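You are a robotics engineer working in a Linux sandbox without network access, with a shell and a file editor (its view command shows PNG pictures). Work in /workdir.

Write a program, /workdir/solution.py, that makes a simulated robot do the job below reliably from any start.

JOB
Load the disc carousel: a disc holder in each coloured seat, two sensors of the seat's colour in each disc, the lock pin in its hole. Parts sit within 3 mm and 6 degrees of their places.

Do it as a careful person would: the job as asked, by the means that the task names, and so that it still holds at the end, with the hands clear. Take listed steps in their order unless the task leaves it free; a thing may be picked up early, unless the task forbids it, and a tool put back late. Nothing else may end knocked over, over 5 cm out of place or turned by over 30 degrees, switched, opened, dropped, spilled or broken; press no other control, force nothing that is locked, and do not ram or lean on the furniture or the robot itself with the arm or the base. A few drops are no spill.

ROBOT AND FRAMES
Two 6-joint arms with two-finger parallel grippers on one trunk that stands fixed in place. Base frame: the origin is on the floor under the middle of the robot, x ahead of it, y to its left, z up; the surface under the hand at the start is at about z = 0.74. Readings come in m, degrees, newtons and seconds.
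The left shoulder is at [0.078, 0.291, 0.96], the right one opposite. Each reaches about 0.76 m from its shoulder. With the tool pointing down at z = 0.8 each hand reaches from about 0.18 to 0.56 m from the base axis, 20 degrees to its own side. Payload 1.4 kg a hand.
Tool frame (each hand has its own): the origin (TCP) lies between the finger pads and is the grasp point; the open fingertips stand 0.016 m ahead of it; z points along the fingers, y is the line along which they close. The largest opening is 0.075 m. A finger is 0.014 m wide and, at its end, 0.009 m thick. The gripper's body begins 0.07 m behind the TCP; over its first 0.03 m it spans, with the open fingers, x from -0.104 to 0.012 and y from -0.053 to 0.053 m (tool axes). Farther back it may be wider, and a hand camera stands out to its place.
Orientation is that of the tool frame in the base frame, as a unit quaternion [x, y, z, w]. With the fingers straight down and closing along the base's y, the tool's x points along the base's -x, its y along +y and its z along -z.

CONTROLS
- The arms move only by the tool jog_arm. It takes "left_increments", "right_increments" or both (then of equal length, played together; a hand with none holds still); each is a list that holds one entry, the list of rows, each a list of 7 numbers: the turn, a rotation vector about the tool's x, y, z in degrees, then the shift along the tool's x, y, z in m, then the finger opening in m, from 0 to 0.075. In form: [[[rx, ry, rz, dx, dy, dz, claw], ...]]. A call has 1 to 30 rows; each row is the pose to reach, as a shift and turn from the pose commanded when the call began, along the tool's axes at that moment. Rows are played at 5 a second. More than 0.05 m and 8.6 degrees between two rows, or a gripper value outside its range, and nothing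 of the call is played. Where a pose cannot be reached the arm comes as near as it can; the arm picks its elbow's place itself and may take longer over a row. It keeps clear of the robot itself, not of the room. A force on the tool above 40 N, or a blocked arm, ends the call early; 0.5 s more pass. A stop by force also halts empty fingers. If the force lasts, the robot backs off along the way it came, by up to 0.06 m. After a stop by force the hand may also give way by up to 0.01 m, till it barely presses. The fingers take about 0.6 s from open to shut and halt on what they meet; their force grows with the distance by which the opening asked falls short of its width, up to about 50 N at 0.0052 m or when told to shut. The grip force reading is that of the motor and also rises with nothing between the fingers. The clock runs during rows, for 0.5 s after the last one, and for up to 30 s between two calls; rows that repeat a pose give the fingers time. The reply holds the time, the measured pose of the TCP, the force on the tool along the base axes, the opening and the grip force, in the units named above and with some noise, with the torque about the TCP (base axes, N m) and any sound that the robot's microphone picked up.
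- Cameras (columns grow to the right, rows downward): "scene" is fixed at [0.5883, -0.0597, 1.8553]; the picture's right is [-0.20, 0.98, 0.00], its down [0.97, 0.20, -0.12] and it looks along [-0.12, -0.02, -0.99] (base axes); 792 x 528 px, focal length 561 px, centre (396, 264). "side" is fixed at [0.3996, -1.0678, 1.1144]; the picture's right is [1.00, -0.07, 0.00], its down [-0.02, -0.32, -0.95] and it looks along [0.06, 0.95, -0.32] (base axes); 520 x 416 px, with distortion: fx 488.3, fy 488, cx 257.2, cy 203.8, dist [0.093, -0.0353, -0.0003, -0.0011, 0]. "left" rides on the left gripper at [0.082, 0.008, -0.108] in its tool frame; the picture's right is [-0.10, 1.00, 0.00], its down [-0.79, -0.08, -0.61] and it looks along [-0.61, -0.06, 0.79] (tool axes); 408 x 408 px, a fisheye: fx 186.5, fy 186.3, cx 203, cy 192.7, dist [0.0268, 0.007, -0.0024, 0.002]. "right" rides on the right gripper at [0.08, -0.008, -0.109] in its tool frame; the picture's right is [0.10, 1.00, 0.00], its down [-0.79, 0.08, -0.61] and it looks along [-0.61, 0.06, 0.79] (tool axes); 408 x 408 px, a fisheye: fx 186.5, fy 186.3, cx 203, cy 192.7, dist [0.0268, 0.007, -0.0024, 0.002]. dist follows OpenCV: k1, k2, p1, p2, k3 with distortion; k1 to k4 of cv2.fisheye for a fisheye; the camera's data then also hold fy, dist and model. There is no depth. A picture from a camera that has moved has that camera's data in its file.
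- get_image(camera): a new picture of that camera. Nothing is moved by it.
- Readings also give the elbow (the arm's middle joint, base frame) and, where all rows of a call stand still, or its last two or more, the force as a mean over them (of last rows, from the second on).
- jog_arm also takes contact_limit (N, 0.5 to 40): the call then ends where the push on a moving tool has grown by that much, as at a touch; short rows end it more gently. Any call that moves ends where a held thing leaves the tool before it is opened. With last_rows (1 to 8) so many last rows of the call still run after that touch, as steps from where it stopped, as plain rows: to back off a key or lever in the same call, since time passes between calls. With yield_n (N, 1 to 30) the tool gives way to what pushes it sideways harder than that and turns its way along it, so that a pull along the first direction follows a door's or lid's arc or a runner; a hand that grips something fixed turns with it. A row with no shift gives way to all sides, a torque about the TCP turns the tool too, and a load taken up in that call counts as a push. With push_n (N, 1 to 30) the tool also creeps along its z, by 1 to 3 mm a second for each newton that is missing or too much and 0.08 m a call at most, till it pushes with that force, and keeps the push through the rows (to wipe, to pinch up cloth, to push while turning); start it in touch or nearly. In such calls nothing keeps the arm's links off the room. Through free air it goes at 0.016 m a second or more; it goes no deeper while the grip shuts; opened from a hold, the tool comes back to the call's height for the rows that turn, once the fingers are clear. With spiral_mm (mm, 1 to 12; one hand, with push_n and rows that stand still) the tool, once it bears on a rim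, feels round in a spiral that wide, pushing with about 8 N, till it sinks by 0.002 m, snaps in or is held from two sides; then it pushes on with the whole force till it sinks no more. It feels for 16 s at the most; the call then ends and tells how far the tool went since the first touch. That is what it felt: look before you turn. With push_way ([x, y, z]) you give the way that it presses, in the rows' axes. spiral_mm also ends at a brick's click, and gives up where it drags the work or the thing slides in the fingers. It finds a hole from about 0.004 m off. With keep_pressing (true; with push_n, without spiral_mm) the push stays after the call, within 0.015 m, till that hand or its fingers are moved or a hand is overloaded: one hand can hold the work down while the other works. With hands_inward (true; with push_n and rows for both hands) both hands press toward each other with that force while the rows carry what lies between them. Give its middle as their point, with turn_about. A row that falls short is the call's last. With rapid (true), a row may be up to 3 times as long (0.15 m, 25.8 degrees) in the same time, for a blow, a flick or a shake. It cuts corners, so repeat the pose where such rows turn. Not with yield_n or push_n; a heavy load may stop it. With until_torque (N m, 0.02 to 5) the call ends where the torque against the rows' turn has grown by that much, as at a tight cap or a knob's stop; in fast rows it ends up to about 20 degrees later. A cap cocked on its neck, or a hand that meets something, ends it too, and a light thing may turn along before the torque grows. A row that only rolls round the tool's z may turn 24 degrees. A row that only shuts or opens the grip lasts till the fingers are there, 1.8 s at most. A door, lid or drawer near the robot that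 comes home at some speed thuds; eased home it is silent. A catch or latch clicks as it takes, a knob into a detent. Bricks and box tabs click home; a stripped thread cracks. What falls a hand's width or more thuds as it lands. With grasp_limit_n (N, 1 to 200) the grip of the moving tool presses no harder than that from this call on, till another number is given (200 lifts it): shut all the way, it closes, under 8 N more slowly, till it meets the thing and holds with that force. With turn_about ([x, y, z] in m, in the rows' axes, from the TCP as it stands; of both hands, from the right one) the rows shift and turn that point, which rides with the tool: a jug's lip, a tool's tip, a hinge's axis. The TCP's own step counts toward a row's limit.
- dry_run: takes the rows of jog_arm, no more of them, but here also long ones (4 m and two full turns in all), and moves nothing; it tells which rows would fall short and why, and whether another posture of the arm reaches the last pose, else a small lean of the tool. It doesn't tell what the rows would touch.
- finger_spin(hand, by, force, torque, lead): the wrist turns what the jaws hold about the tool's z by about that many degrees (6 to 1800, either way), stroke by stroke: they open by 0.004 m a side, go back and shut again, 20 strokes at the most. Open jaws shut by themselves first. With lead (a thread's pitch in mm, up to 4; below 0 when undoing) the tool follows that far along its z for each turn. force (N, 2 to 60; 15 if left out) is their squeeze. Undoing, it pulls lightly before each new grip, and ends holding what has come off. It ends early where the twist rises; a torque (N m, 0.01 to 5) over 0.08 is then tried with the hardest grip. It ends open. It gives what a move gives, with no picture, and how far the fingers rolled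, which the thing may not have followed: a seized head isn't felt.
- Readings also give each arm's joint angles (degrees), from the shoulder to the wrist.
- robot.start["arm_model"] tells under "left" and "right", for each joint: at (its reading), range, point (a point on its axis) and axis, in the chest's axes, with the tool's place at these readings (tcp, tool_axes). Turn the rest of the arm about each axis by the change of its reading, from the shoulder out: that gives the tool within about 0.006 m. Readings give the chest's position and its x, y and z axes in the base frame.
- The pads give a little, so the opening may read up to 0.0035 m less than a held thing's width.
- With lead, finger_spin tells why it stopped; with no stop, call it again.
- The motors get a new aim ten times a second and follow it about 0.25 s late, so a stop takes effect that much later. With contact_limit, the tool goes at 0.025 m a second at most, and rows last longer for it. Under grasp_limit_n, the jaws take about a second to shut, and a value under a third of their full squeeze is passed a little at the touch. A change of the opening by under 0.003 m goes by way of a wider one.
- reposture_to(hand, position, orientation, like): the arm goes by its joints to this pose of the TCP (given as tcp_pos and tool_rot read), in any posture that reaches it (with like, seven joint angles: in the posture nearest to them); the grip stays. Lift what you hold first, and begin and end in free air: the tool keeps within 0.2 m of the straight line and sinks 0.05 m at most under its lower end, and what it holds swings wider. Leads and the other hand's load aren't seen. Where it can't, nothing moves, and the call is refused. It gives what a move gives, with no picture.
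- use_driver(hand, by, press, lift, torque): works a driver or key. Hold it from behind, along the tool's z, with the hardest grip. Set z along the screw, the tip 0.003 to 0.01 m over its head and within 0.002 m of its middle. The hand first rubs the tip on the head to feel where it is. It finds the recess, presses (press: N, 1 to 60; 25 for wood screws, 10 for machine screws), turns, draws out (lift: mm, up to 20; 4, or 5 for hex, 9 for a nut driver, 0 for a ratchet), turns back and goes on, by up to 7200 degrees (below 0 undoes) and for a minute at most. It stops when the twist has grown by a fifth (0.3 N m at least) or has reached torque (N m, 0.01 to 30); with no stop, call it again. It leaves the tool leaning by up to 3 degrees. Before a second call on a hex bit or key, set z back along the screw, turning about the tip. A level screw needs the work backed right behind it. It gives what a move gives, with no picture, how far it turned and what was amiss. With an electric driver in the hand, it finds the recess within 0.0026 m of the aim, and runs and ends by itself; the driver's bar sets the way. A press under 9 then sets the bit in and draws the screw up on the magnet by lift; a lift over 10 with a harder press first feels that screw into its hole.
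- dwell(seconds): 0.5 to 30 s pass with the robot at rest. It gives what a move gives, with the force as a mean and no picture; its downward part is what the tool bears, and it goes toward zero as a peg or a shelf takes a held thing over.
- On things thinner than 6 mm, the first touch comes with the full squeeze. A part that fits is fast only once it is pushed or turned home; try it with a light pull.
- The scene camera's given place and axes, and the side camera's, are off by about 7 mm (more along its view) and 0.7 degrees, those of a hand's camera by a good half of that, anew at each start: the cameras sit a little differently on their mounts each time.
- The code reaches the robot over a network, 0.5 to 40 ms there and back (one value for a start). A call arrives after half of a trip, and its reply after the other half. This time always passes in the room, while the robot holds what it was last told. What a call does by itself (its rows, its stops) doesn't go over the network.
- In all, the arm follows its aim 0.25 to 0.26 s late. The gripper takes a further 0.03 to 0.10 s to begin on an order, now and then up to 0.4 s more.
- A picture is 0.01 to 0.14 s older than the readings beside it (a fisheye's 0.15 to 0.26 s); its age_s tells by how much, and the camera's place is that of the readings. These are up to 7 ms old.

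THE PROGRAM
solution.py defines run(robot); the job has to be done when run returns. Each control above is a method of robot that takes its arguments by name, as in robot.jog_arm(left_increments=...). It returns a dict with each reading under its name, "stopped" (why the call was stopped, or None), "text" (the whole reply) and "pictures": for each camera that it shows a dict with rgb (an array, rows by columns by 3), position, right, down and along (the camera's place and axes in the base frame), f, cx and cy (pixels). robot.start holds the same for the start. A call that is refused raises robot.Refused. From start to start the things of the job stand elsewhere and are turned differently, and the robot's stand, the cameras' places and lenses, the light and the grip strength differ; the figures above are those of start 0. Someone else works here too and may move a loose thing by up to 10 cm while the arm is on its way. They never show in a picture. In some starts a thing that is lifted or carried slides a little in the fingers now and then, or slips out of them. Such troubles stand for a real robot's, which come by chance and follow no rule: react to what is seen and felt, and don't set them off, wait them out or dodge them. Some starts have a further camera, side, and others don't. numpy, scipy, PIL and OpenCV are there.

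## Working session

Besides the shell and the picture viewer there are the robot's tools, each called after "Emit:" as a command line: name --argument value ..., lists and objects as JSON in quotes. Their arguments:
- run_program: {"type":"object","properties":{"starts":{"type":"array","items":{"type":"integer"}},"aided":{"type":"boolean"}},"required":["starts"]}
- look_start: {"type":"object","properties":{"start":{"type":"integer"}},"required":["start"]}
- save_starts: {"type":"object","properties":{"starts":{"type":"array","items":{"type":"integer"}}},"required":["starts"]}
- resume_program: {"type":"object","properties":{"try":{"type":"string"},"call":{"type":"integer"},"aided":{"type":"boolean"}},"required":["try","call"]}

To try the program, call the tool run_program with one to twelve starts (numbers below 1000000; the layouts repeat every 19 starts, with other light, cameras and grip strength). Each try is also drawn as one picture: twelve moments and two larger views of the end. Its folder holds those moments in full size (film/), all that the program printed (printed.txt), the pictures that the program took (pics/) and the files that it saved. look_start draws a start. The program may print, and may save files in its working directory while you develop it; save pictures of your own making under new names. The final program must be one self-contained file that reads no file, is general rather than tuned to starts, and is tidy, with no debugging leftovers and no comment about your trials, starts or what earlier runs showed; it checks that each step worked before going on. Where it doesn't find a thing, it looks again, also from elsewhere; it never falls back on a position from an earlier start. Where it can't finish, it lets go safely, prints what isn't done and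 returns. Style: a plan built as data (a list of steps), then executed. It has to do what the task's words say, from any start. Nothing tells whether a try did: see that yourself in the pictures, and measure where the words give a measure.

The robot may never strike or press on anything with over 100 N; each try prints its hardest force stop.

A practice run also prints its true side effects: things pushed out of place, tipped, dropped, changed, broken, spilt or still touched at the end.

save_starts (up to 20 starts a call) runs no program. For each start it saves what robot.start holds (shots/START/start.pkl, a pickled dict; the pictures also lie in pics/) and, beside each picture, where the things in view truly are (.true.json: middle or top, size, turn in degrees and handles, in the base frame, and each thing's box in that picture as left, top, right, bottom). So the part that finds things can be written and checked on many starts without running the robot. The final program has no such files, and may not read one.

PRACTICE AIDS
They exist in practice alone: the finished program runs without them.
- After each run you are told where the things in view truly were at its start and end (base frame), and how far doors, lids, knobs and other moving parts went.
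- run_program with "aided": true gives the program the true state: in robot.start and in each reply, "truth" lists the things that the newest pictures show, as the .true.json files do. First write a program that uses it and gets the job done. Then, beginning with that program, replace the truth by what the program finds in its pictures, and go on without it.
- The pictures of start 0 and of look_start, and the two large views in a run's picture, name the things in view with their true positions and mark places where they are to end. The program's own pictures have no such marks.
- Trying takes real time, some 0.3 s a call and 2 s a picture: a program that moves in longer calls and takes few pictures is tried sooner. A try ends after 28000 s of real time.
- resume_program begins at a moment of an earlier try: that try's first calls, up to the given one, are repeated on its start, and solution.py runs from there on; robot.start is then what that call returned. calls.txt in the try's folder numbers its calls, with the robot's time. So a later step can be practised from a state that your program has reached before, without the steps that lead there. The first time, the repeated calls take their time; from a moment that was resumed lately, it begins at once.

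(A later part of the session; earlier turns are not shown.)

```bash
cd /workdir && wc src/*.py dev/*.py && cat dev/build.sh && cat src/p1_shapes.py
```

```text
   219   1162   8765 src/p1_shapes.py
   396   2457  19707 src/p2_vision.py
   400   2595  22109 src/p3_arm.py
   184   1283   9823 src/p4_plan.py
   375   2162  18080 src/p5_job.py
    34    143   2139 dev/a1.py
    33    161   2389 dev/a2.py
    15    123   1360 dev/a3.py
     6     15    394 dev/a4.py
    22     56   1403 dev/a5.py
    37    166   2671 dev/a6.py
    92    345   6410 dev/b1.py
    77    166   4238 dev/base1.py
    11     41    619 dev/c1.py
    11     58    863 dev/c2.py
    18     46    836 dev/cal0.py
    33     95   1920 dev/cal1.py
    13     35    702 dev/cal2.py
    27     61   1456 dev/cam0.py
    23     58   1494 dev/col0.py
     6     26    372 dev/crop0.py
    19     41   1074 dev/e10.py
    21     46   1294 dev/e5.py
    30     83   1480 dev/e6.py
    31    120   1754 dev/e7.py
    19     52    898 dev/e8.py
    20     43   1239 dev/e9.py
     6     36    507 dev/ed.py
    41     76   1620 dev/exp2.py
    35     86   1966 dev/exp3.py
    55    132   3347 dev/fing0.py
    12     42    898 dev/fr0.py
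    24     58    999 dev/g1.py
    82    160   4418 dev/geo0.py
    19     41    952 dev/kin0.py
    15     34    629 dev/lay.py
    33     74   1777 dev/lay0.py
    39    126   2429 dev/lib.py
    25     64   1450 dev/m1.py
    15     44   1259 dev/m2.py
    11     24    474 dev/s1.py
     6     23    291 dev/s2.py
    16     32    818 dev/s3.py
    18     94   1132 dev/s4.py
    15     35    736 dev/s5.py
     4     22    205 dev/s6.py
    11     25    564 dev/s7.py
    18     47   1023 dev/s8.py
     1      2     15 dev/short.py
    10     21    428 dev/t0.py
    27     99   1641 dev/t1.py
    31    173   2320 dev/t2.py
    18     94   1266 dev/t3.py
    19     63   1163 dev/t4.py
    19     77   1228 dev/t5.py
    17     75   1138 dev/t6.py
    21     64   1117 dev/u1.py
     9     28    544 dev/u2.py
     8     23    406 dev/v.py
   101    264   5861 dev/wrap.py
    10     43    726 dev/z.py
  2963  13940 160836 total
#!/bin/sh
cd /workdir; cat src/p[0-9]*.py $@ > solution.py; python3 -m py_compile solution.py && rm -rf __pycache__
"""Load the disc carousel: five disc holders, two sensors in each, then the lock pin.

All work is done in the carousel's frame: origin on the table under its axle, x towards
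the purple seat, z up. Lengths are in metres. The motors' readings are some degrees off,
so each arm is calibrated on the coloured seats, and every grasp and every insertion is
aimed with the hand's camera.
"""
import re
from collections import namedtuple
from dataclasses import dataclass

import cv2
import numpy as np
from scipy import ndimage
from scipy.spatial.transform import Rotation

MM = 0.001
DEG = np.pi / 180
X, Y, Z = np.eye(3)


class Trouble(Exception):
    """A step did not work."""


# ---------------------------------------------------------------- poses

def turn(axis, angle):
    """Rotation matrices about one unit axis."""
    x, y, z = axis
    cross = np.array([[0, -z, y], [z, 0, -x], [-y, x, 0]])
    angle = np.asarray(angle, float)[..., None, None]
    return np.eye(3) + np.sin(angle) * cross + (1 - np.cos(angle)) * (cross @ cross)


def pose(rotation=np.eye(3), position=(0, 0, 0)):
    position = np.asarray(position, float)
    frames = np.zeros(np.broadcast_shapes(rotation.shape[:-2], position.shape[:-1]) + (4, 4))
    frames[..., :3, :3], frames[..., :3, 3], frames[..., 3, 3] = rotation, position, 1
    return frames


def inverse(frame):
    return np.linalg.inv(frame)


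def moved(frame, points):
    """The points of a frame, in its parent frame."""
    return points @ np.swapaxes(frame[..., :3, :3], -1, -2) + frame[..., None, :3, 3]


def lifted(frame, height):
    return pose(position=height * Z) @ frame


def standing(x, y, z=0.0, yaw=0.0):
    return pose(turn(Z, yaw), (x, y, z))


def yaw_of(frame):
    return np.arctan2(frame[1, 0], frame[0, 0])


def nudge(steps):
    """The frames of (shift, rotation vector) six-vectors."""
    steps = np.asarray(steps, float)
    rotation = Rotation.from_rotvec(steps[..., 3:].reshape(-1, 3)).as_matrix()
    return pose(rotation.reshape(steps.shape[:-1] + (3, 3)), steps[..., :3])


def steps_of(frames):
    """The inverse of nudge."""
    vectors = Rotation.from_matrix(frames[..., :3, :3].reshape(-1, 3, 3)).as_rotvec()
    return np.concatenate([frames[..., :3, 3], vectors.reshape(frames.shape[:-2] + (3,))], -1)


def pointing(heading, tilt):
    """Tool axes with the fingers down, tilted towards a heading; they close across it."""
    return turn(Z, heading) @ turn(Y, -np.asarray(tilt)) @ np.diag([-1.0, 1.0, -1.0])


def unit(vectors):
    return vectors / (np.linalg.norm(vectors, axis=-1, keepdims=True) + 1e-12)


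# ---------------------------------------------------------------- shapes

class Section:
    """A convex cross-section: a box with round corners, cut off at x = flat (all in mm)."""

    def __init__(self, half_x, half_y, corner=0.0, flat=np.inf):
        self.half, self.corner, self.flat = np.array([half_x, half_y]) * MM, corner * MM, flat * MM
        angles = (np.arange(144) + 0.5) * 2.5 * DEG
        points = 1.5 * self.half * np.c_[np.cos(angles), np.sin(angles)]
        for _ in range(2):
            slopes = [self.gap(points + step) - self.gap(points - step) for step in np.eye(2) * 1e-5]
            self.normals = unit(np.stack(slopes, -1))
            for _ in range(30):
                points = points * (1 - self.gap(points) / self.half.max() / 1.5)[:, None]
        self.points = points

    def gap(self, points):
        """The distance of points from the section; below zero inside it."""
        beyond = np.abs(points[..., :2]) - self.half + self.corner
        u, v = beyond[..., 0], beyond[..., 1]
        box = np.hypot(np.maximum(u, 0), np.maximum(v, 0)) + np.minimum(np.maximum(u, v), 0)
        return np.maximum(box - self.corner, points[..., 0] - self.flat)

    def prism(self, low, high):
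        return np.vstack([np.c_[self.points[::4], np.full(36, z)] for z in (low, high)])


def circle(radius, flat=np.inf):
    return Section(radius, radius, radius, flat)


TABLE_HEIGHT = 0.74
PLATE, PLATE_BOTTOM, PLATE_TOP = circle(136.5), 34 * MM, 46 * MM
RING, RING_TOP = circle(37.3), 52 * MM
SEAT, SEAT_DEPTH = circle(29.65, flat=26.35), RING_TOP - PLATE_TOP
SEATS = {colour: standing(0, 0, PLATE_TOP, 72 * DEG * index) @ standing(92 * MM, 0)
         for index, colour in enumerate(("purple", "red", "yellow", "green", "blue"))}
DISC, DISC_HEIGHT = circle(29, flat=25.3), 20 * MM
MARK, MARK_PLACE = Section(1.63, 11.1), standing(24.07 * MM, 0, 20.3 * MM)
SLOT, SLOT_DEPTH = Section(6.25, 14.75, 4.75), 9 * MM
SLOTS = {"inner": standing(-13 * MM, 0, DISC_HEIGHT - SLOT_DEPTH),
         "outer": standing(13 * MM, 0, DISC_HEIGHT - SLOT_DEPTH)}
LOCK_RING, LOCK_HOLE, LOCK_DEPTH = circle(12.1), circle(8), 24 * MM
LOCK = standing(-116 * MM, 0, PLATE_TOP - LOCK_DEPTH)

# A kind of part: its bulk, the piece of it that is told by colour, and where it is gripped.
Kind = namedtuple("Kind", "name bulk height head head_low head_top grip_height")
DISC_KIND = Kind("disc holder", DISC, DISC_HEIGHT, DISC, 1.5 * MM, DISC_HEIGHT, 16 * MM)
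SENSOR_KIND = Kind("sensor", Section(5.5, 14, 3), 36 * MM, Section(5.3, 12.55, 3.5), 21.3 * MM, 36.7 * MM, 26 * MM)
PIN_KIND = Kind("lock pin", circle(11.5), 46 * MM, circle(11.1), 24 * MM, 43.5 * MM, 37 * MM)

# The parts by colour: kind, number, paint, and hue and saturation against the table's colour.
Sort = namedtuple("Sort", "kind count paint hue saturation")
SORTS = {"black": Sort(DISC_KIND, 5, None, None, None),
         "green": Sort(SENSOR_KIND, 2, (55, 150, 75), 125, 0.55),
         "blue": Sort(SENSOR_KIND, 2, (55, 105, 205), -138, 0.55),
         "purple": Sort(SENSOR_KIND, 2, (150, 70, 180), -59, 0.40),
         "red": Sort(SENSOR_KIND, 2, (210, 55, 55), 3, 0.95),
         "yellow": Sort(SENSOR_KIND, 2, (235, 180, 45), 36, 0.80),
         "orange": Sort(PIN_KIND, 1, (230, 80, 35), 11, 1.2)}

# Upright prisms that the hands keep clear of: the carousel with its foot, racks and bin.
Obstacle = namedtuple("Obstacle", "section frame top")
STATION = [Obstacle(PLATE, standing(0, 0), PLATE_TOP),
           *[Obstacle(RING, seat, RING_TOP) for seat in SEATS.values()],
           Obstacle(Section(136, 80), standing(0, 0), 12 * MM),
           Obstacle(Section(20, 111), standing(-3 * MM, -292 * MM), 13 * MM),
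           Obstacle(Section(20, 111), standing(-95 * MM, -292 * MM), 13 * MM),
           Obstacle(Section(24, 24), standing(91 * MM, -235 * MM), 31 * MM),
           Obstacle(Section(120, 95), standing(395 * MM, 390 * MM), 130 * MM)]
# The robot's own shoulder plate, in the base frame, with the room that the robot keeps round it.
TRUNK = Obstacle(Section(160, 390), standing(10 * MM, 0), 0.885)

# A finger's sections along the tool's z: z, near edge, far edge, thickness.
FINGER = MM * np.array([[17, 6.1, -6.2, 2.4], [8, 6.5, -14.2, 3.7], [0, 6.4, -20.3, 5.1],
                        [-10, 6.4, -26.5, 7.0], [-20, 7.1, -32.8, 10.3], [-32, 6.9, -40.7, 15.4],
                        [-44, 7.3, -49.9, 20.1], [-50, 12, -90, 23], [-70, 12, -90, 23]])
PAD = 10 * MM * Z
WIDEST = 75 * MM


def finger_at(heights):
    return [np.interp(-heights, -FINGER[:, 0], column) for column in FINGER[:, 1:].T]


def finger_points(opening, heights, across):
    """Points of both fingers, by finger and height."""
    near, far, thickness = finger_at(heights)
    x = near[:, None] + (far - near)[:, None] * np.linspace(0, 1, across)
    faces = [np.stack(np.broadcast_arrays(x, y, heights[:, None]), -1)
             for y in (opening / 2, opening / 2 + thickness[:, None])]
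    finger = np.concatenate(faces, 1)
    return np.stack([finger, finger * (1, -1, 1)])


def box_points(low, high, counts):
    axes = [np.linspace(*span) for span in zip(low, high, counts)]
    return MM * np.stack(np.meshgrid(*axes), -1).reshape(-1, 3)


BODY = box_points((-104, -53, -70), (12, 53, -100), (7, 7, 2))
CAMERA_BOX = box_points((-13, -13, -26), (13, 13, 1), (3, 3, 2))


def hand_points(opening, mount):
    heights = MM * np.array([17, 12, 6, 0, -8, -16, -25, -35, -44, -50])
    return np.vstack([finger_points(opening, heights, 4).reshape(-1, 3), BODY, moved(mount, CAMERA_BOX)])


@dataclass(eq=False)
class Part:
    colour: str
    frame: np.ndarray
    error: float = np.inf
    match: float = 0.0
    view: object = None
    failures: tuple = ()

    @property
    def kind(self):
        return SORTS[self.colour].kind

    @property
    def obstacle(self):
        return Obstacle(self.kind.bulk, self.frame, self.frame[2, 3] + self.kind.height)

    @property
    def head(self):
        return moved(self.frame, (self.kind.head_low + self.kind.head_top) / 2 * Z[None])[0]

    def distance(self, other):
        return np.linalg.norm(self.frame[:2, 3] - other.frame[:2, 3])
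```

```bash
cd /workdir && cat src/p2_vision.py
```

```text
# ---------------------------------------------------------------- pictures

def camera_pose(picture):
    axes = np.c_[picture["right"], picture["down"], picture["along"]]
    return pose(Rotation.from_matrix(axes).as_matrix(), picture["position"])


class View:
    """A picture, its camera's pose, and which of its pixels are hidden."""

    def __init__(self, picture, frame):
        self.lens, self.frame = picture, frame
        self.rgb = picture["rgb"].astype(np.float32)
        self.border = np.zeros(self.rgb.shape[:2], np.uint8)
        if picture.get("model") == "fisheye":
            rows, columns = np.indices(self.border.shape)
            self.border[np.hypot(columns - picture["cx"], rows - picture["cy"]) > 1.16 * picture["f"]] = 1
        self.hidden = self.border.copy()

    def pixels(self, points):
        """Where points given in the camera's frame show."""
        lens, across, depth = self.lens, points[..., :2], points[..., 2:]
        focal = np.array([lens["f"], lens.get("fy", lens["f"])])
        centre = np.array([lens["cx"], lens["cy"]])
        if lens.get("model") != "fisheye":
            return focal * across / np.maximum(depth, MM) + centre - 0.5
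        radius = np.hypot(across[..., :1], across[..., 1:]) + 1e-12
        angle = np.minimum(np.arctan2(radius, depth), 1.6)
        return focal * across / radius * angle * np.polyval([*lens["dist"][::-1], 1], angle ** 2) + centre

    def project(self, points):
        return self.pixels((points - self.frame[:3, 3]) @ self.frame[:3, :3])

    def cover(self, solids):
        """A mask of the pixels of convex solids, each given by its corners."""
        mask = np.zeros_like(self.hidden)
        for corners in solids:
            outline = cv2.convexHull(np.rint(self.project(corners) * 16).astype(np.int32))
            cv2.fillConvexPoly(mask, outline, 1, shift=4)
        return mask

    def sample(self, pixels, hidden):
        """The colours at pixels, and whether they are in sight."""
        pixels = pixels.astype(np.float32)
        colours = cv2.remap(self.rgb, pixels, None, cv2.INTER_CUBIC)
        return colours, cv2.remap(hidden, pixels, None, cv2.INTER_NEAREST, borderValue=1) == 0

    def plan(self, low, high, height, step):
        """A level plane's grid points and their pixels; rows run along x."""
        x, y = [np.arange(a, b, step) for a, b in zip(low, high)]
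        grid = np.stack(np.broadcast_arrays(x[:, None], y[None, :], height), -1)
        return grid, self.project(grid)


def hand_solids(tool, opening):
    fingers = finger_points(opening, FINGER[:, 0], 2)
    pieces = [finger[k:k + 2].reshape(-1, 3) for finger in fingers for k in range(len(FINGER) - 1)]
    return [moved(tool, piece) for piece in pieces + [BODY]]


def solid_of(part):
    return moved(part.frame, part.kind.bulk.prism(0, part.kind.height))


# ---------------------------------------------------------------- edges

# An edge is a row: point, direction along it, direction outward, and the tint that fades outward.
BRIGHT = np.ones(3) / np.sqrt(3)


def tint_of(colour):
    paint = SORTS[colour].paint
    return -BRIGHT if paint is None else unit(paint - np.mean(paint))


def edge_rows(points, along, outward, tint):
    return np.stack(np.broadcast_arrays(points, along, outward, tint), 1)


def level_edges(points, heights, normals, tint):
    outward = np.c_[normals, np.zeros(len(normals))]
    return edge_rows(np.c_[points, heights], np.cross(Z, outward), outward, tint)


def moved_edges(frame, edges):
    edges = edges.copy()
    edges[:, :3] = edges[:, :3] @ frame[:3, :3].T
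    edges[:, 0] += frame[:3, 3]
    return edges


def solid_edges(section, low, high, eye, tint):
    """The outline of a prism as it is seen from a point above it."""
    facing = ((eye[:2] - section.points) * section.normals).sum(1) > 0
    edges = [level_edges(section.points, np.where(facing, low, high), section.normals, tint)[::3]]
    heights = np.arange(low + 2 * MM, high - 1.5 * MM, 2.5 * MM)
    for index in np.flatnonzero(facing != np.roll(facing, 1)):
        points = np.c_[np.tile(section.points[index], (len(heights), 1)), heights]
        side = unit(np.cross(np.r_[eye[:2] - section.points[index], 0], Z))
        edges.append(edge_rows(points, Z, side * np.sign(side[:2] @ section.points[index]), tint))
    return np.concatenate(edges)


def pocket_edges(section, low, high, eye, tint):
    """The outline of what is seen of a pocket's floor; the tint is the floor's."""
    near = ((eye[:2] - section.points) * section.normals).sum(1) > 0
    own, other = np.where(near, high, low), np.where(near, low, high)
    through = eye[:2] + (section.points - eye[:2]) * ((eye[2] - other) / (eye[2] - own))[:, None]
    seen = section.gap(through) < -np.where(near, 0.1, 0.05) * (high - low)
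    return level_edges(section.points, own, section.normals, tint)[::3][seen[::3]]


def seat_edges(eye):
    """The edges of the five coloured rings and of the black ring round the lock's hole."""
    edges = []
    for colour, seat in SEATS.items():
        local = moved(inverse(seat), eye[None])[0]
        ring = solid_edges(RING, 5 * MM, 6.4 * MM, local, tint_of(colour))
        floor = pocket_edges(SEAT, 3.6 * MM, 5.5 * MM, local, -tint_of(colour))
        edges.append(moved_edges(seat, np.concatenate([ring, floor])))
    for section, tint in ((LOCK_RING, -BRIGHT), (LOCK_HOLE, BRIGHT)):
        heights = np.full(len(section.points), LOCK_DEPTH + 0.3 * MM)
        edges.append(moved_edges(LOCK, level_edges(section.points, heights, section.normals, tint)[::6]))
    return np.concatenate(edges)


def part_edges(colour, eye, seated=False):
    """The edges of a part in its own frame, for an eye given in that frame."""
    kind = SORTS[colour].kind
    edges = solid_edges(kind.head, kind.head_low, kind.head_top, eye, tint_of(colour))
    if kind is not DISC_KIND:
        return edges
    x, y, z = edges[:, 0].T
    marked = (x > DISC.flat - MM) & (np.abs(y) < 12.5 * MM) & (z > kind.head_low)
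    edges = [edges[~marked & ~(seated & (z < kind.head_top))]]
    mark = solid_edges(MARK, 0, 0, moved(inverse(MARK_PLACE), eye[None])[0], BRIGHT)
    edges.append(moved_edges(MARK_PLACE, mark[mark[:, 2, 0] < 0.5]))
    for slot in SLOTS.values():
        local = moved(inverse(slot), eye[None])[0]
        edges.append(moved_edges(slot, pocket_edges(SLOT, 0.3 * MM, SLOT_DEPTH - 0.8 * MM, local, BRIGHT))[::2])
    return np.concatenate(edges)


def finger_edges(opening):
    """The outline of the fingers as the hand's camera sees it, in the tool frame."""
    heights = np.arange(13, -42, -2.5) * MM
    near, far, thickness = finger_at(heights)
    outer = np.c_[near, opening / 2 + thickness, heights]
    inner = np.c_[far, np.full(len(far), opening / 2), heights][heights > -28 * MM]
    tip = np.array([[near[0], opening / 2 + 1.2 * MM, FINGER[0, 0]]])
    edges = np.concatenate([edge_rows(outer, np.gradient(outer, axis=0), Y, -BRIGHT),
                            edge_rows(inner, np.gradient(inner, axis=0), -Y, -BRIGHT),
                            edge_rows(tip, Y, Z, -BRIGHT)])
    mirrored = edges.copy()
    mirrored[:, :3, 1] *= -1
    return np.concatenate([edges, mirrored])


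def trace(view, hidden, frame, edges, reach):
    """Look across each edge, up to reach pixels, for the fall of its tint.

    The frame is the edges' in the camera's. Gives the edges' points that were found,
    the pixels and normals at which they were, and how many edges were in sight.
    """
    points = moved(frame, edges[:, 0])
    start = view.pixels(points)
    along, outward = [view.pixels(points + 1e-5 * unit(edges[:, k]) @ frame[:3, :3].T) - start
                      for k in (1, 2)]
    normals = unit(along[:, ::-1] * (1, -1))
    normals *= np.sign((normals * outward).sum(1, keepdims=True))
    offsets = np.arange(-reach - 2, reach + 2.01, 0.25)
    colours, seen = view.sample(start[:, None] + offsets[:, None] * normals[:, None], hidden)
    tinted = (colours * edges[:, None, 3]).sum(-1)
    fall = -4 * ndimage.gaussian_filter1d(tinted, 2.5, axis=1, order=1)
    seen = ndimage.minimum_filter1d(seen.astype(np.uint8), 13, axis=1) > 0
    peaks = (fall >= np.roll(fall, 1, 1)) & (fall >= np.roll(fall, -1, 1)) & (fall > 4) & seen
    merit = np.where(peaks & (np.abs(offsets) <= reach), fall / (1 + (offsets / reach) ** 2), 0)
    found = np.flatnonzero(merit.max(1) > 0)
    best = merit[found].argmax(1)
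    before, at, after = [fall[found, best + k] for k in (-1, 0, 1)]
    offset = offsets[best] + 0.125 * (before - after) / (before - 2 * at + after - 1e-9)
    pixels = start[found] + offset[:, None] * normals[found]
    return edges[found, 0], pixels, normals[found], seen[:, len(offsets) // 2].sum()


Fit = namedtuple("Fit", "steps information matched seen share")


def fit_edges(sights, spread, reaches):
    """The six-vector, near zero by the given spread, that lays edges on their pictures.

    A sight is a view, its hidden pixels, a function from six-vectors to the edges' frames
    in the camera's frame, and a function from the eye's place in that frame to the edges.
    """
    spread = np.diag(spread) if np.ndim(spread) == 1 else spread
    state, probes = np.zeros(6), np.vstack([np.zeros(6), 1e-6 * np.eye(6)])
    for reach in reaches:
        traces = []
        for view, hidden, frames, edges in sights:
            frame = frames(spread @ state)
            traces.append(trace(view, hidden, frame, edges(inverse(frame)[:3, 3]), reach))
        for _ in range(3):
            misses = np.hstack([((view.pixels(moved(frames(spread @ state + probes), points))
                                  - pixels) * normals).sum(-1)
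                                for (view, _, frames, _), (points, pixels, normals, _) in zip(sights, traces)])
            miss, slopes = misses[0], (misses[1:] - misses[0]) / 1e-6
            tolerance = reach / 4
            weights = 1 / (tolerance ** 2 + miss ** 2) / 4
            information = (slopes * weights) @ slopes.T
            state = state - np.linalg.solve(spread.T @ information @ spread + np.eye(6),
                                            spread.T @ (slopes @ (weights * miss)) + state)
    matched, seen = (np.abs(miss) < 0.8).sum(), sum(traced[3] for traced in traces)
    return Fit(spread @ state, information, matched, seen, matched / max(seen, 1))


def fit_part(view, hidden, colour, frame, spread, reaches, seated=False):
    """A part's frame fitted to its edges; the spread is along and about its own axes."""
    relative = inverse(view.frame) @ frame
    sight = (view, hidden, lambda steps: relative @ nudge(steps), lambda eye: part_edges(colour, eye, seated))
    fit = fit_edges([sight], np.array(spread), reaches)
    return frame @ nudge(fit.steps), fit


# ---------------------------------------------------------------- finding things

def peak_of(scores):
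    return np.unravel_index(scores.argmax(), scores.shape)


def round_kernel(inner, outer, step):
    span = np.arange(-round(outer / step), round(outer / step) + 1) * step
    radius = np.hypot(span[:, None], span[None, :])
    kernel = ((radius >= inner) & (radius <= outer)).astype(np.float32)
    return kernel / kernel.sum()


def find_seats(view, centre, half, yaws):
    """The carousel's frame, roughly, from where the five coloured rings show."""
    step = 3 * MM
    grid, pixels = view.plan(np.subtract(centre, half), np.add(centre, half), RING_TOP, step)
    colours, seen = view.sample(pixels, view.hidden)
    rings = {}
    for colour in SEATS:
        tinted = (colours @ tint_of(colour) * seen).astype(np.float32)
        band, inside, outside = [cv2.filter2D(tinted, -1, round_kernel(a * MM, b * MM, step))
                                 for a, b in ((29.5, 37.5), (0, 25), (40, 44))]
        rings[colour] = np.sqrt(np.maximum(band - (inside + outside) / 2, 0))
    best = (-1, None)
    for yaw in yaws:
        scores = sum(ndimage.shift(rings[colour], -(turn(Z, yaw) @ seat[:3, 3])[:2] / step, order=0)
                     for colour, seat in SEATS.items())
        if scores.max() > best[0]:
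            best = (scores.max(), standing(*grid[peak_of(scores)][:2], 0, yaw))
    return best[1]


def table_colour(view, hidden):
    """The table's colour in a view."""
    _, pixels = view.plan((-0.17, -0.5), (0.2, 0.5), 0, 8 * MM)
    colours, seen = view.sample(pixels, hidden)
    colours = colours[seen & (colours.min(-1) > 50)]
    if len(colours) < 50:
        return np.array([140.0, 160.0, 175.0])
    warmth = colours[:, 0] / colours[:, 2]
    return np.median(colours[warmth <= np.percentile(warmth, 60)], 0)


def likeness(colours, table, colour):
    """How well pixels agree with a sort of part, or with the table: from 0 to 1."""
    relative = (np.maximum(colours, 0) + 4) / (table + 4)
    red, green, blue = np.moveaxis(relative, -1, 0)
    brightness = (red + green + blue) / 3
    chroma = ((2 * red - green - blue) / np.sqrt(6) + 1j * (green - blue) / np.sqrt(2)) / brightness
    if colour in ("table", "black"):
        plain = np.clip(3 - np.abs(chroma) / 0.04, 0, 1) * np.clip((brightness - 0.4) / 0.15, 0, 1)
        dark = np.clip((0.9 - brightness) / 0.12, 0, 1) * np.clip(5 - np.abs(chroma) / 0.1, 0, 1)
        return plain if colour == "table" else dark * (1 - plain)
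    sort = SORTS[colour]
    off_hue = np.abs(np.angle(chroma * np.exp(-1j * sort.hue * DEG))) / DEG
    leeway = 11 if abs(sort.hue) < 45 else 22
    return np.clip(np.abs(chroma) / sort.saturation * 4 - 1.3, 0, 1) * np.clip(2 - off_hue / leeway, 0, 1)


def overlap(view, hidden, table, colour, frames):
    """How well a part at each of some frames explains the colours round it: from 0 to 1."""
    kind = SORTS[colour].kind
    middle = (kind.head_low + kind.head_top) / 2
    centre, half = frames[0][:3, 3], kind.head.half.max() + 12 * MM
    _, pixels = view.plan(centre[:2] - half, centre[:2] + half, centre[2] + middle, half / 20)
    colours, seen = view.sample(pixels, hidden)
    alike = likeness(colours, table, colour)[seen]
    scores = []
    for frame in frames:
        corners = view.project(moved(frame, kind.head.prism(kind.head_low, kind.head_top)))
        outline = cv2.convexHull(corners.astype(np.float32))[:, 0]
        normals = unit(np.roll(outline, -1, 0) - outline)[:, ::-1] * (1, -1)
        depth = (pixels[seen] @ normals.T - (outline * normals).sum(1)).max(1, initial=-np.inf)
        inside = np.clip(0.5 - depth, 0, 1)
        scores.append(np.minimum(inside, alike).sum() / (np.maximum(inside, alike).sum() + 1e-6))
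    return np.array(scores) * min(1.0, seen.mean() / 0.6)


def mark_yaw(view, hidden, frame):
    """The yaw at which a disc's white mark and slots show best."""
    yaws = np.arange(0, 360, 4) * DEG
    mark = box_points((23, -9, 20), (24, 9, 20), (2, 7, 1))
    beside = np.vstack([box_points((19, side * 16, 20), (21, side * 17, 20), (2, 2, 1)) for side in (-1, 1)]
                       + [box_points((-23.5, -9, 20), (-25, 9, 20), (2, 5, 1)),
                          box_points((0, -20, 20), (0, 20, 20), (1, 9, 1))])
    frames = pose(turn(Z, yaws), frame[:3, 3])
    levels = []
    for points in (mark, beside):
        colours, seen = view.sample(view.project(moved(frames, points)), hidden)
        levels.append((colours.min(-1) * seen).sum(1) / np.maximum(seen.sum(1), 4))
    return yaws[np.argmax(levels[0] - levels[1])]


def examine(view, hidden, table, colour, frame):
    """The part that stands about at a frame, fitted to its outline."""
    kind = SORTS[colour].kind
    ray = view.frame[:3, 3] - frame[:3, 3]
    grain, steep = np.linalg.norm(ray) / view.lens["f"], max(unit(ray)[2], 0.05)
    reach, error = np.clip(4 * MM / grain, 2, 6), (grain + (1 - steep) * MM) / steep
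    if kind is DISC_KIND:
        frame = standing(*frame[:3, 3], mark_yaw(view, hidden, frame))
        frame, _ = fit_part(view, hidden, colour, frame, (4 * MM, 4 * MM, 0, 0, 0, 0), (reach, 2))
        frame = standing(*frame[:3, 3], mark_yaw(view, hidden, frame))
    elif kind is SENSOR_KIND:
        frames = [standing(*frame[:3, 3], yaw) for yaw in np.arange(0, 180, 12) * DEG]
        frame = frames[overlap(view, hidden, table, colour, frames).argmax()]
    spread = (3 * MM, 3 * MM, 0, 0, 0, 0 if kind is PIN_KIND else 10 * DEG)
    frame, fit = fit_part(view, hidden, colour, frame, spread, (reach, 2.5, 2, 1.5))
    return Part(colour, frame, error, overlap(view, hidden, table, colour, [frame])[0] * np.sqrt(fit.share), view)


def vanished(view, hidden, table, part):
    """Whether a view shows the bare table where a part should stand."""
    kind = part.kind
    points = moved(part.frame, kind.head.prism(kind.head_low, kind.head_top) * (0.6, 0.6, 1))
    colours, seen = view.sample(view.project(points)[None], hidden)
    return (likeness(colours, table, "table") * seen).mean() > 0.7


def find_parts(view, hidden, table, low, high, colours=SORTS):
    """The parts that stand on the table within a rectangle, with how well each matches."""
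    step, rim = 2 * MM, 50 * MM
    plans, parts = {}, []
    for colour in colours:
        kind = SORTS[colour].kind
        if kind not in plans:
            height = (kind.head_low + kind.head_top) / 2
            grid, pixels = view.plan(np.subtract(low, rim), np.add(high, rim), height, step)
            shown, seen = view.sample(pixels, hidden)
            size = kind.head.half.max()
            around = round_kernel(size + 6 * MM, size + 16 * MM, step)
            on_table = cv2.filter2D(likeness(shown, table, "table") * seen, -1, around) > 0.2
            within = ((grid[..., :2] > low) & (grid[..., :2] < high)).all(-1)
            plans[kind] = grid, shown, seen, within & on_table, size, around
        grid, shown, seen, possible, size, around = plans[kind]
        alike = likeness(shown, table, colour) * seen
        scores = cv2.filter2D(alike, -1, round_kernel(0, size, step)) - cv2.filter2D(alike, -1, around)
        scores = cv2.GaussianBlur(scores, (0, 0), 1.5) * possible
        for _ in range(SORTS[colour].count + 2):
            if scores.max() < 0.25:
                break
            centre = grid[peak_of(scores)]
            scores[np.linalg.norm(grid - centre, axis=-1) < 1.6 * size] = 0
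            parts.append(examine(view, hidden, table, colour, standing(*centre[:2])))
    return parts


def find_backdrop(view):
    """Where the free table ends behind the carousel, at the instruction card: x for each y."""
    hidden = view.hidden | view.cover([PLATE.prism(0, RING_TOP)])
    grid, pixels = view.plan((0.14, -0.7), (0.5, 0.7), 0, 2 * MM)
    colours, seen = view.sample(pixels, hidden)
    other = seen & (likeness(colours, table_colour(view, hidden), "table") < 0.5)
    other = ndimage.binary_opening(ndimage.binary_closing(other, np.ones((3, 3))), np.ones((10, 45)))
    other[-1] = True
    ends = grid[other.argmax(0), 0, 0]
    middle = np.abs(grid[0, :, 1]) < 0.35
    return grid[0, middle, 1], ndimage.minimum_filter1d(ends, 11)[middle]


def locate_carousel(picture):
    """The scene camera's view in the carousel's frame, and that frame in the base frame."""
    table = standing(0, 0, TABLE_HEIGHT)
    view = View(picture, inverse(table) @ camera_pose(picture))
    rough = find_seats(view, (0.42, 0.0), (0.36, 0.5), np.arange(-180, 180, 3) * DEG)
    relative = inverse(view.frame) @ rough
    sight = (view, view.hidden, lambda steps: relative @ nudge(steps), seat_edges)
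    fit = fit_edges([sight], np.array([6 * MM, 6 * MM, 0, 0, 0, 3 * DEG]), (4, 3, 2, 2))
    view.frame = inverse(relative @ nudge(fit.steps))
    return (view, table @ rough @ nudge(fit.steps)) if fit.matched > 120 else None
```

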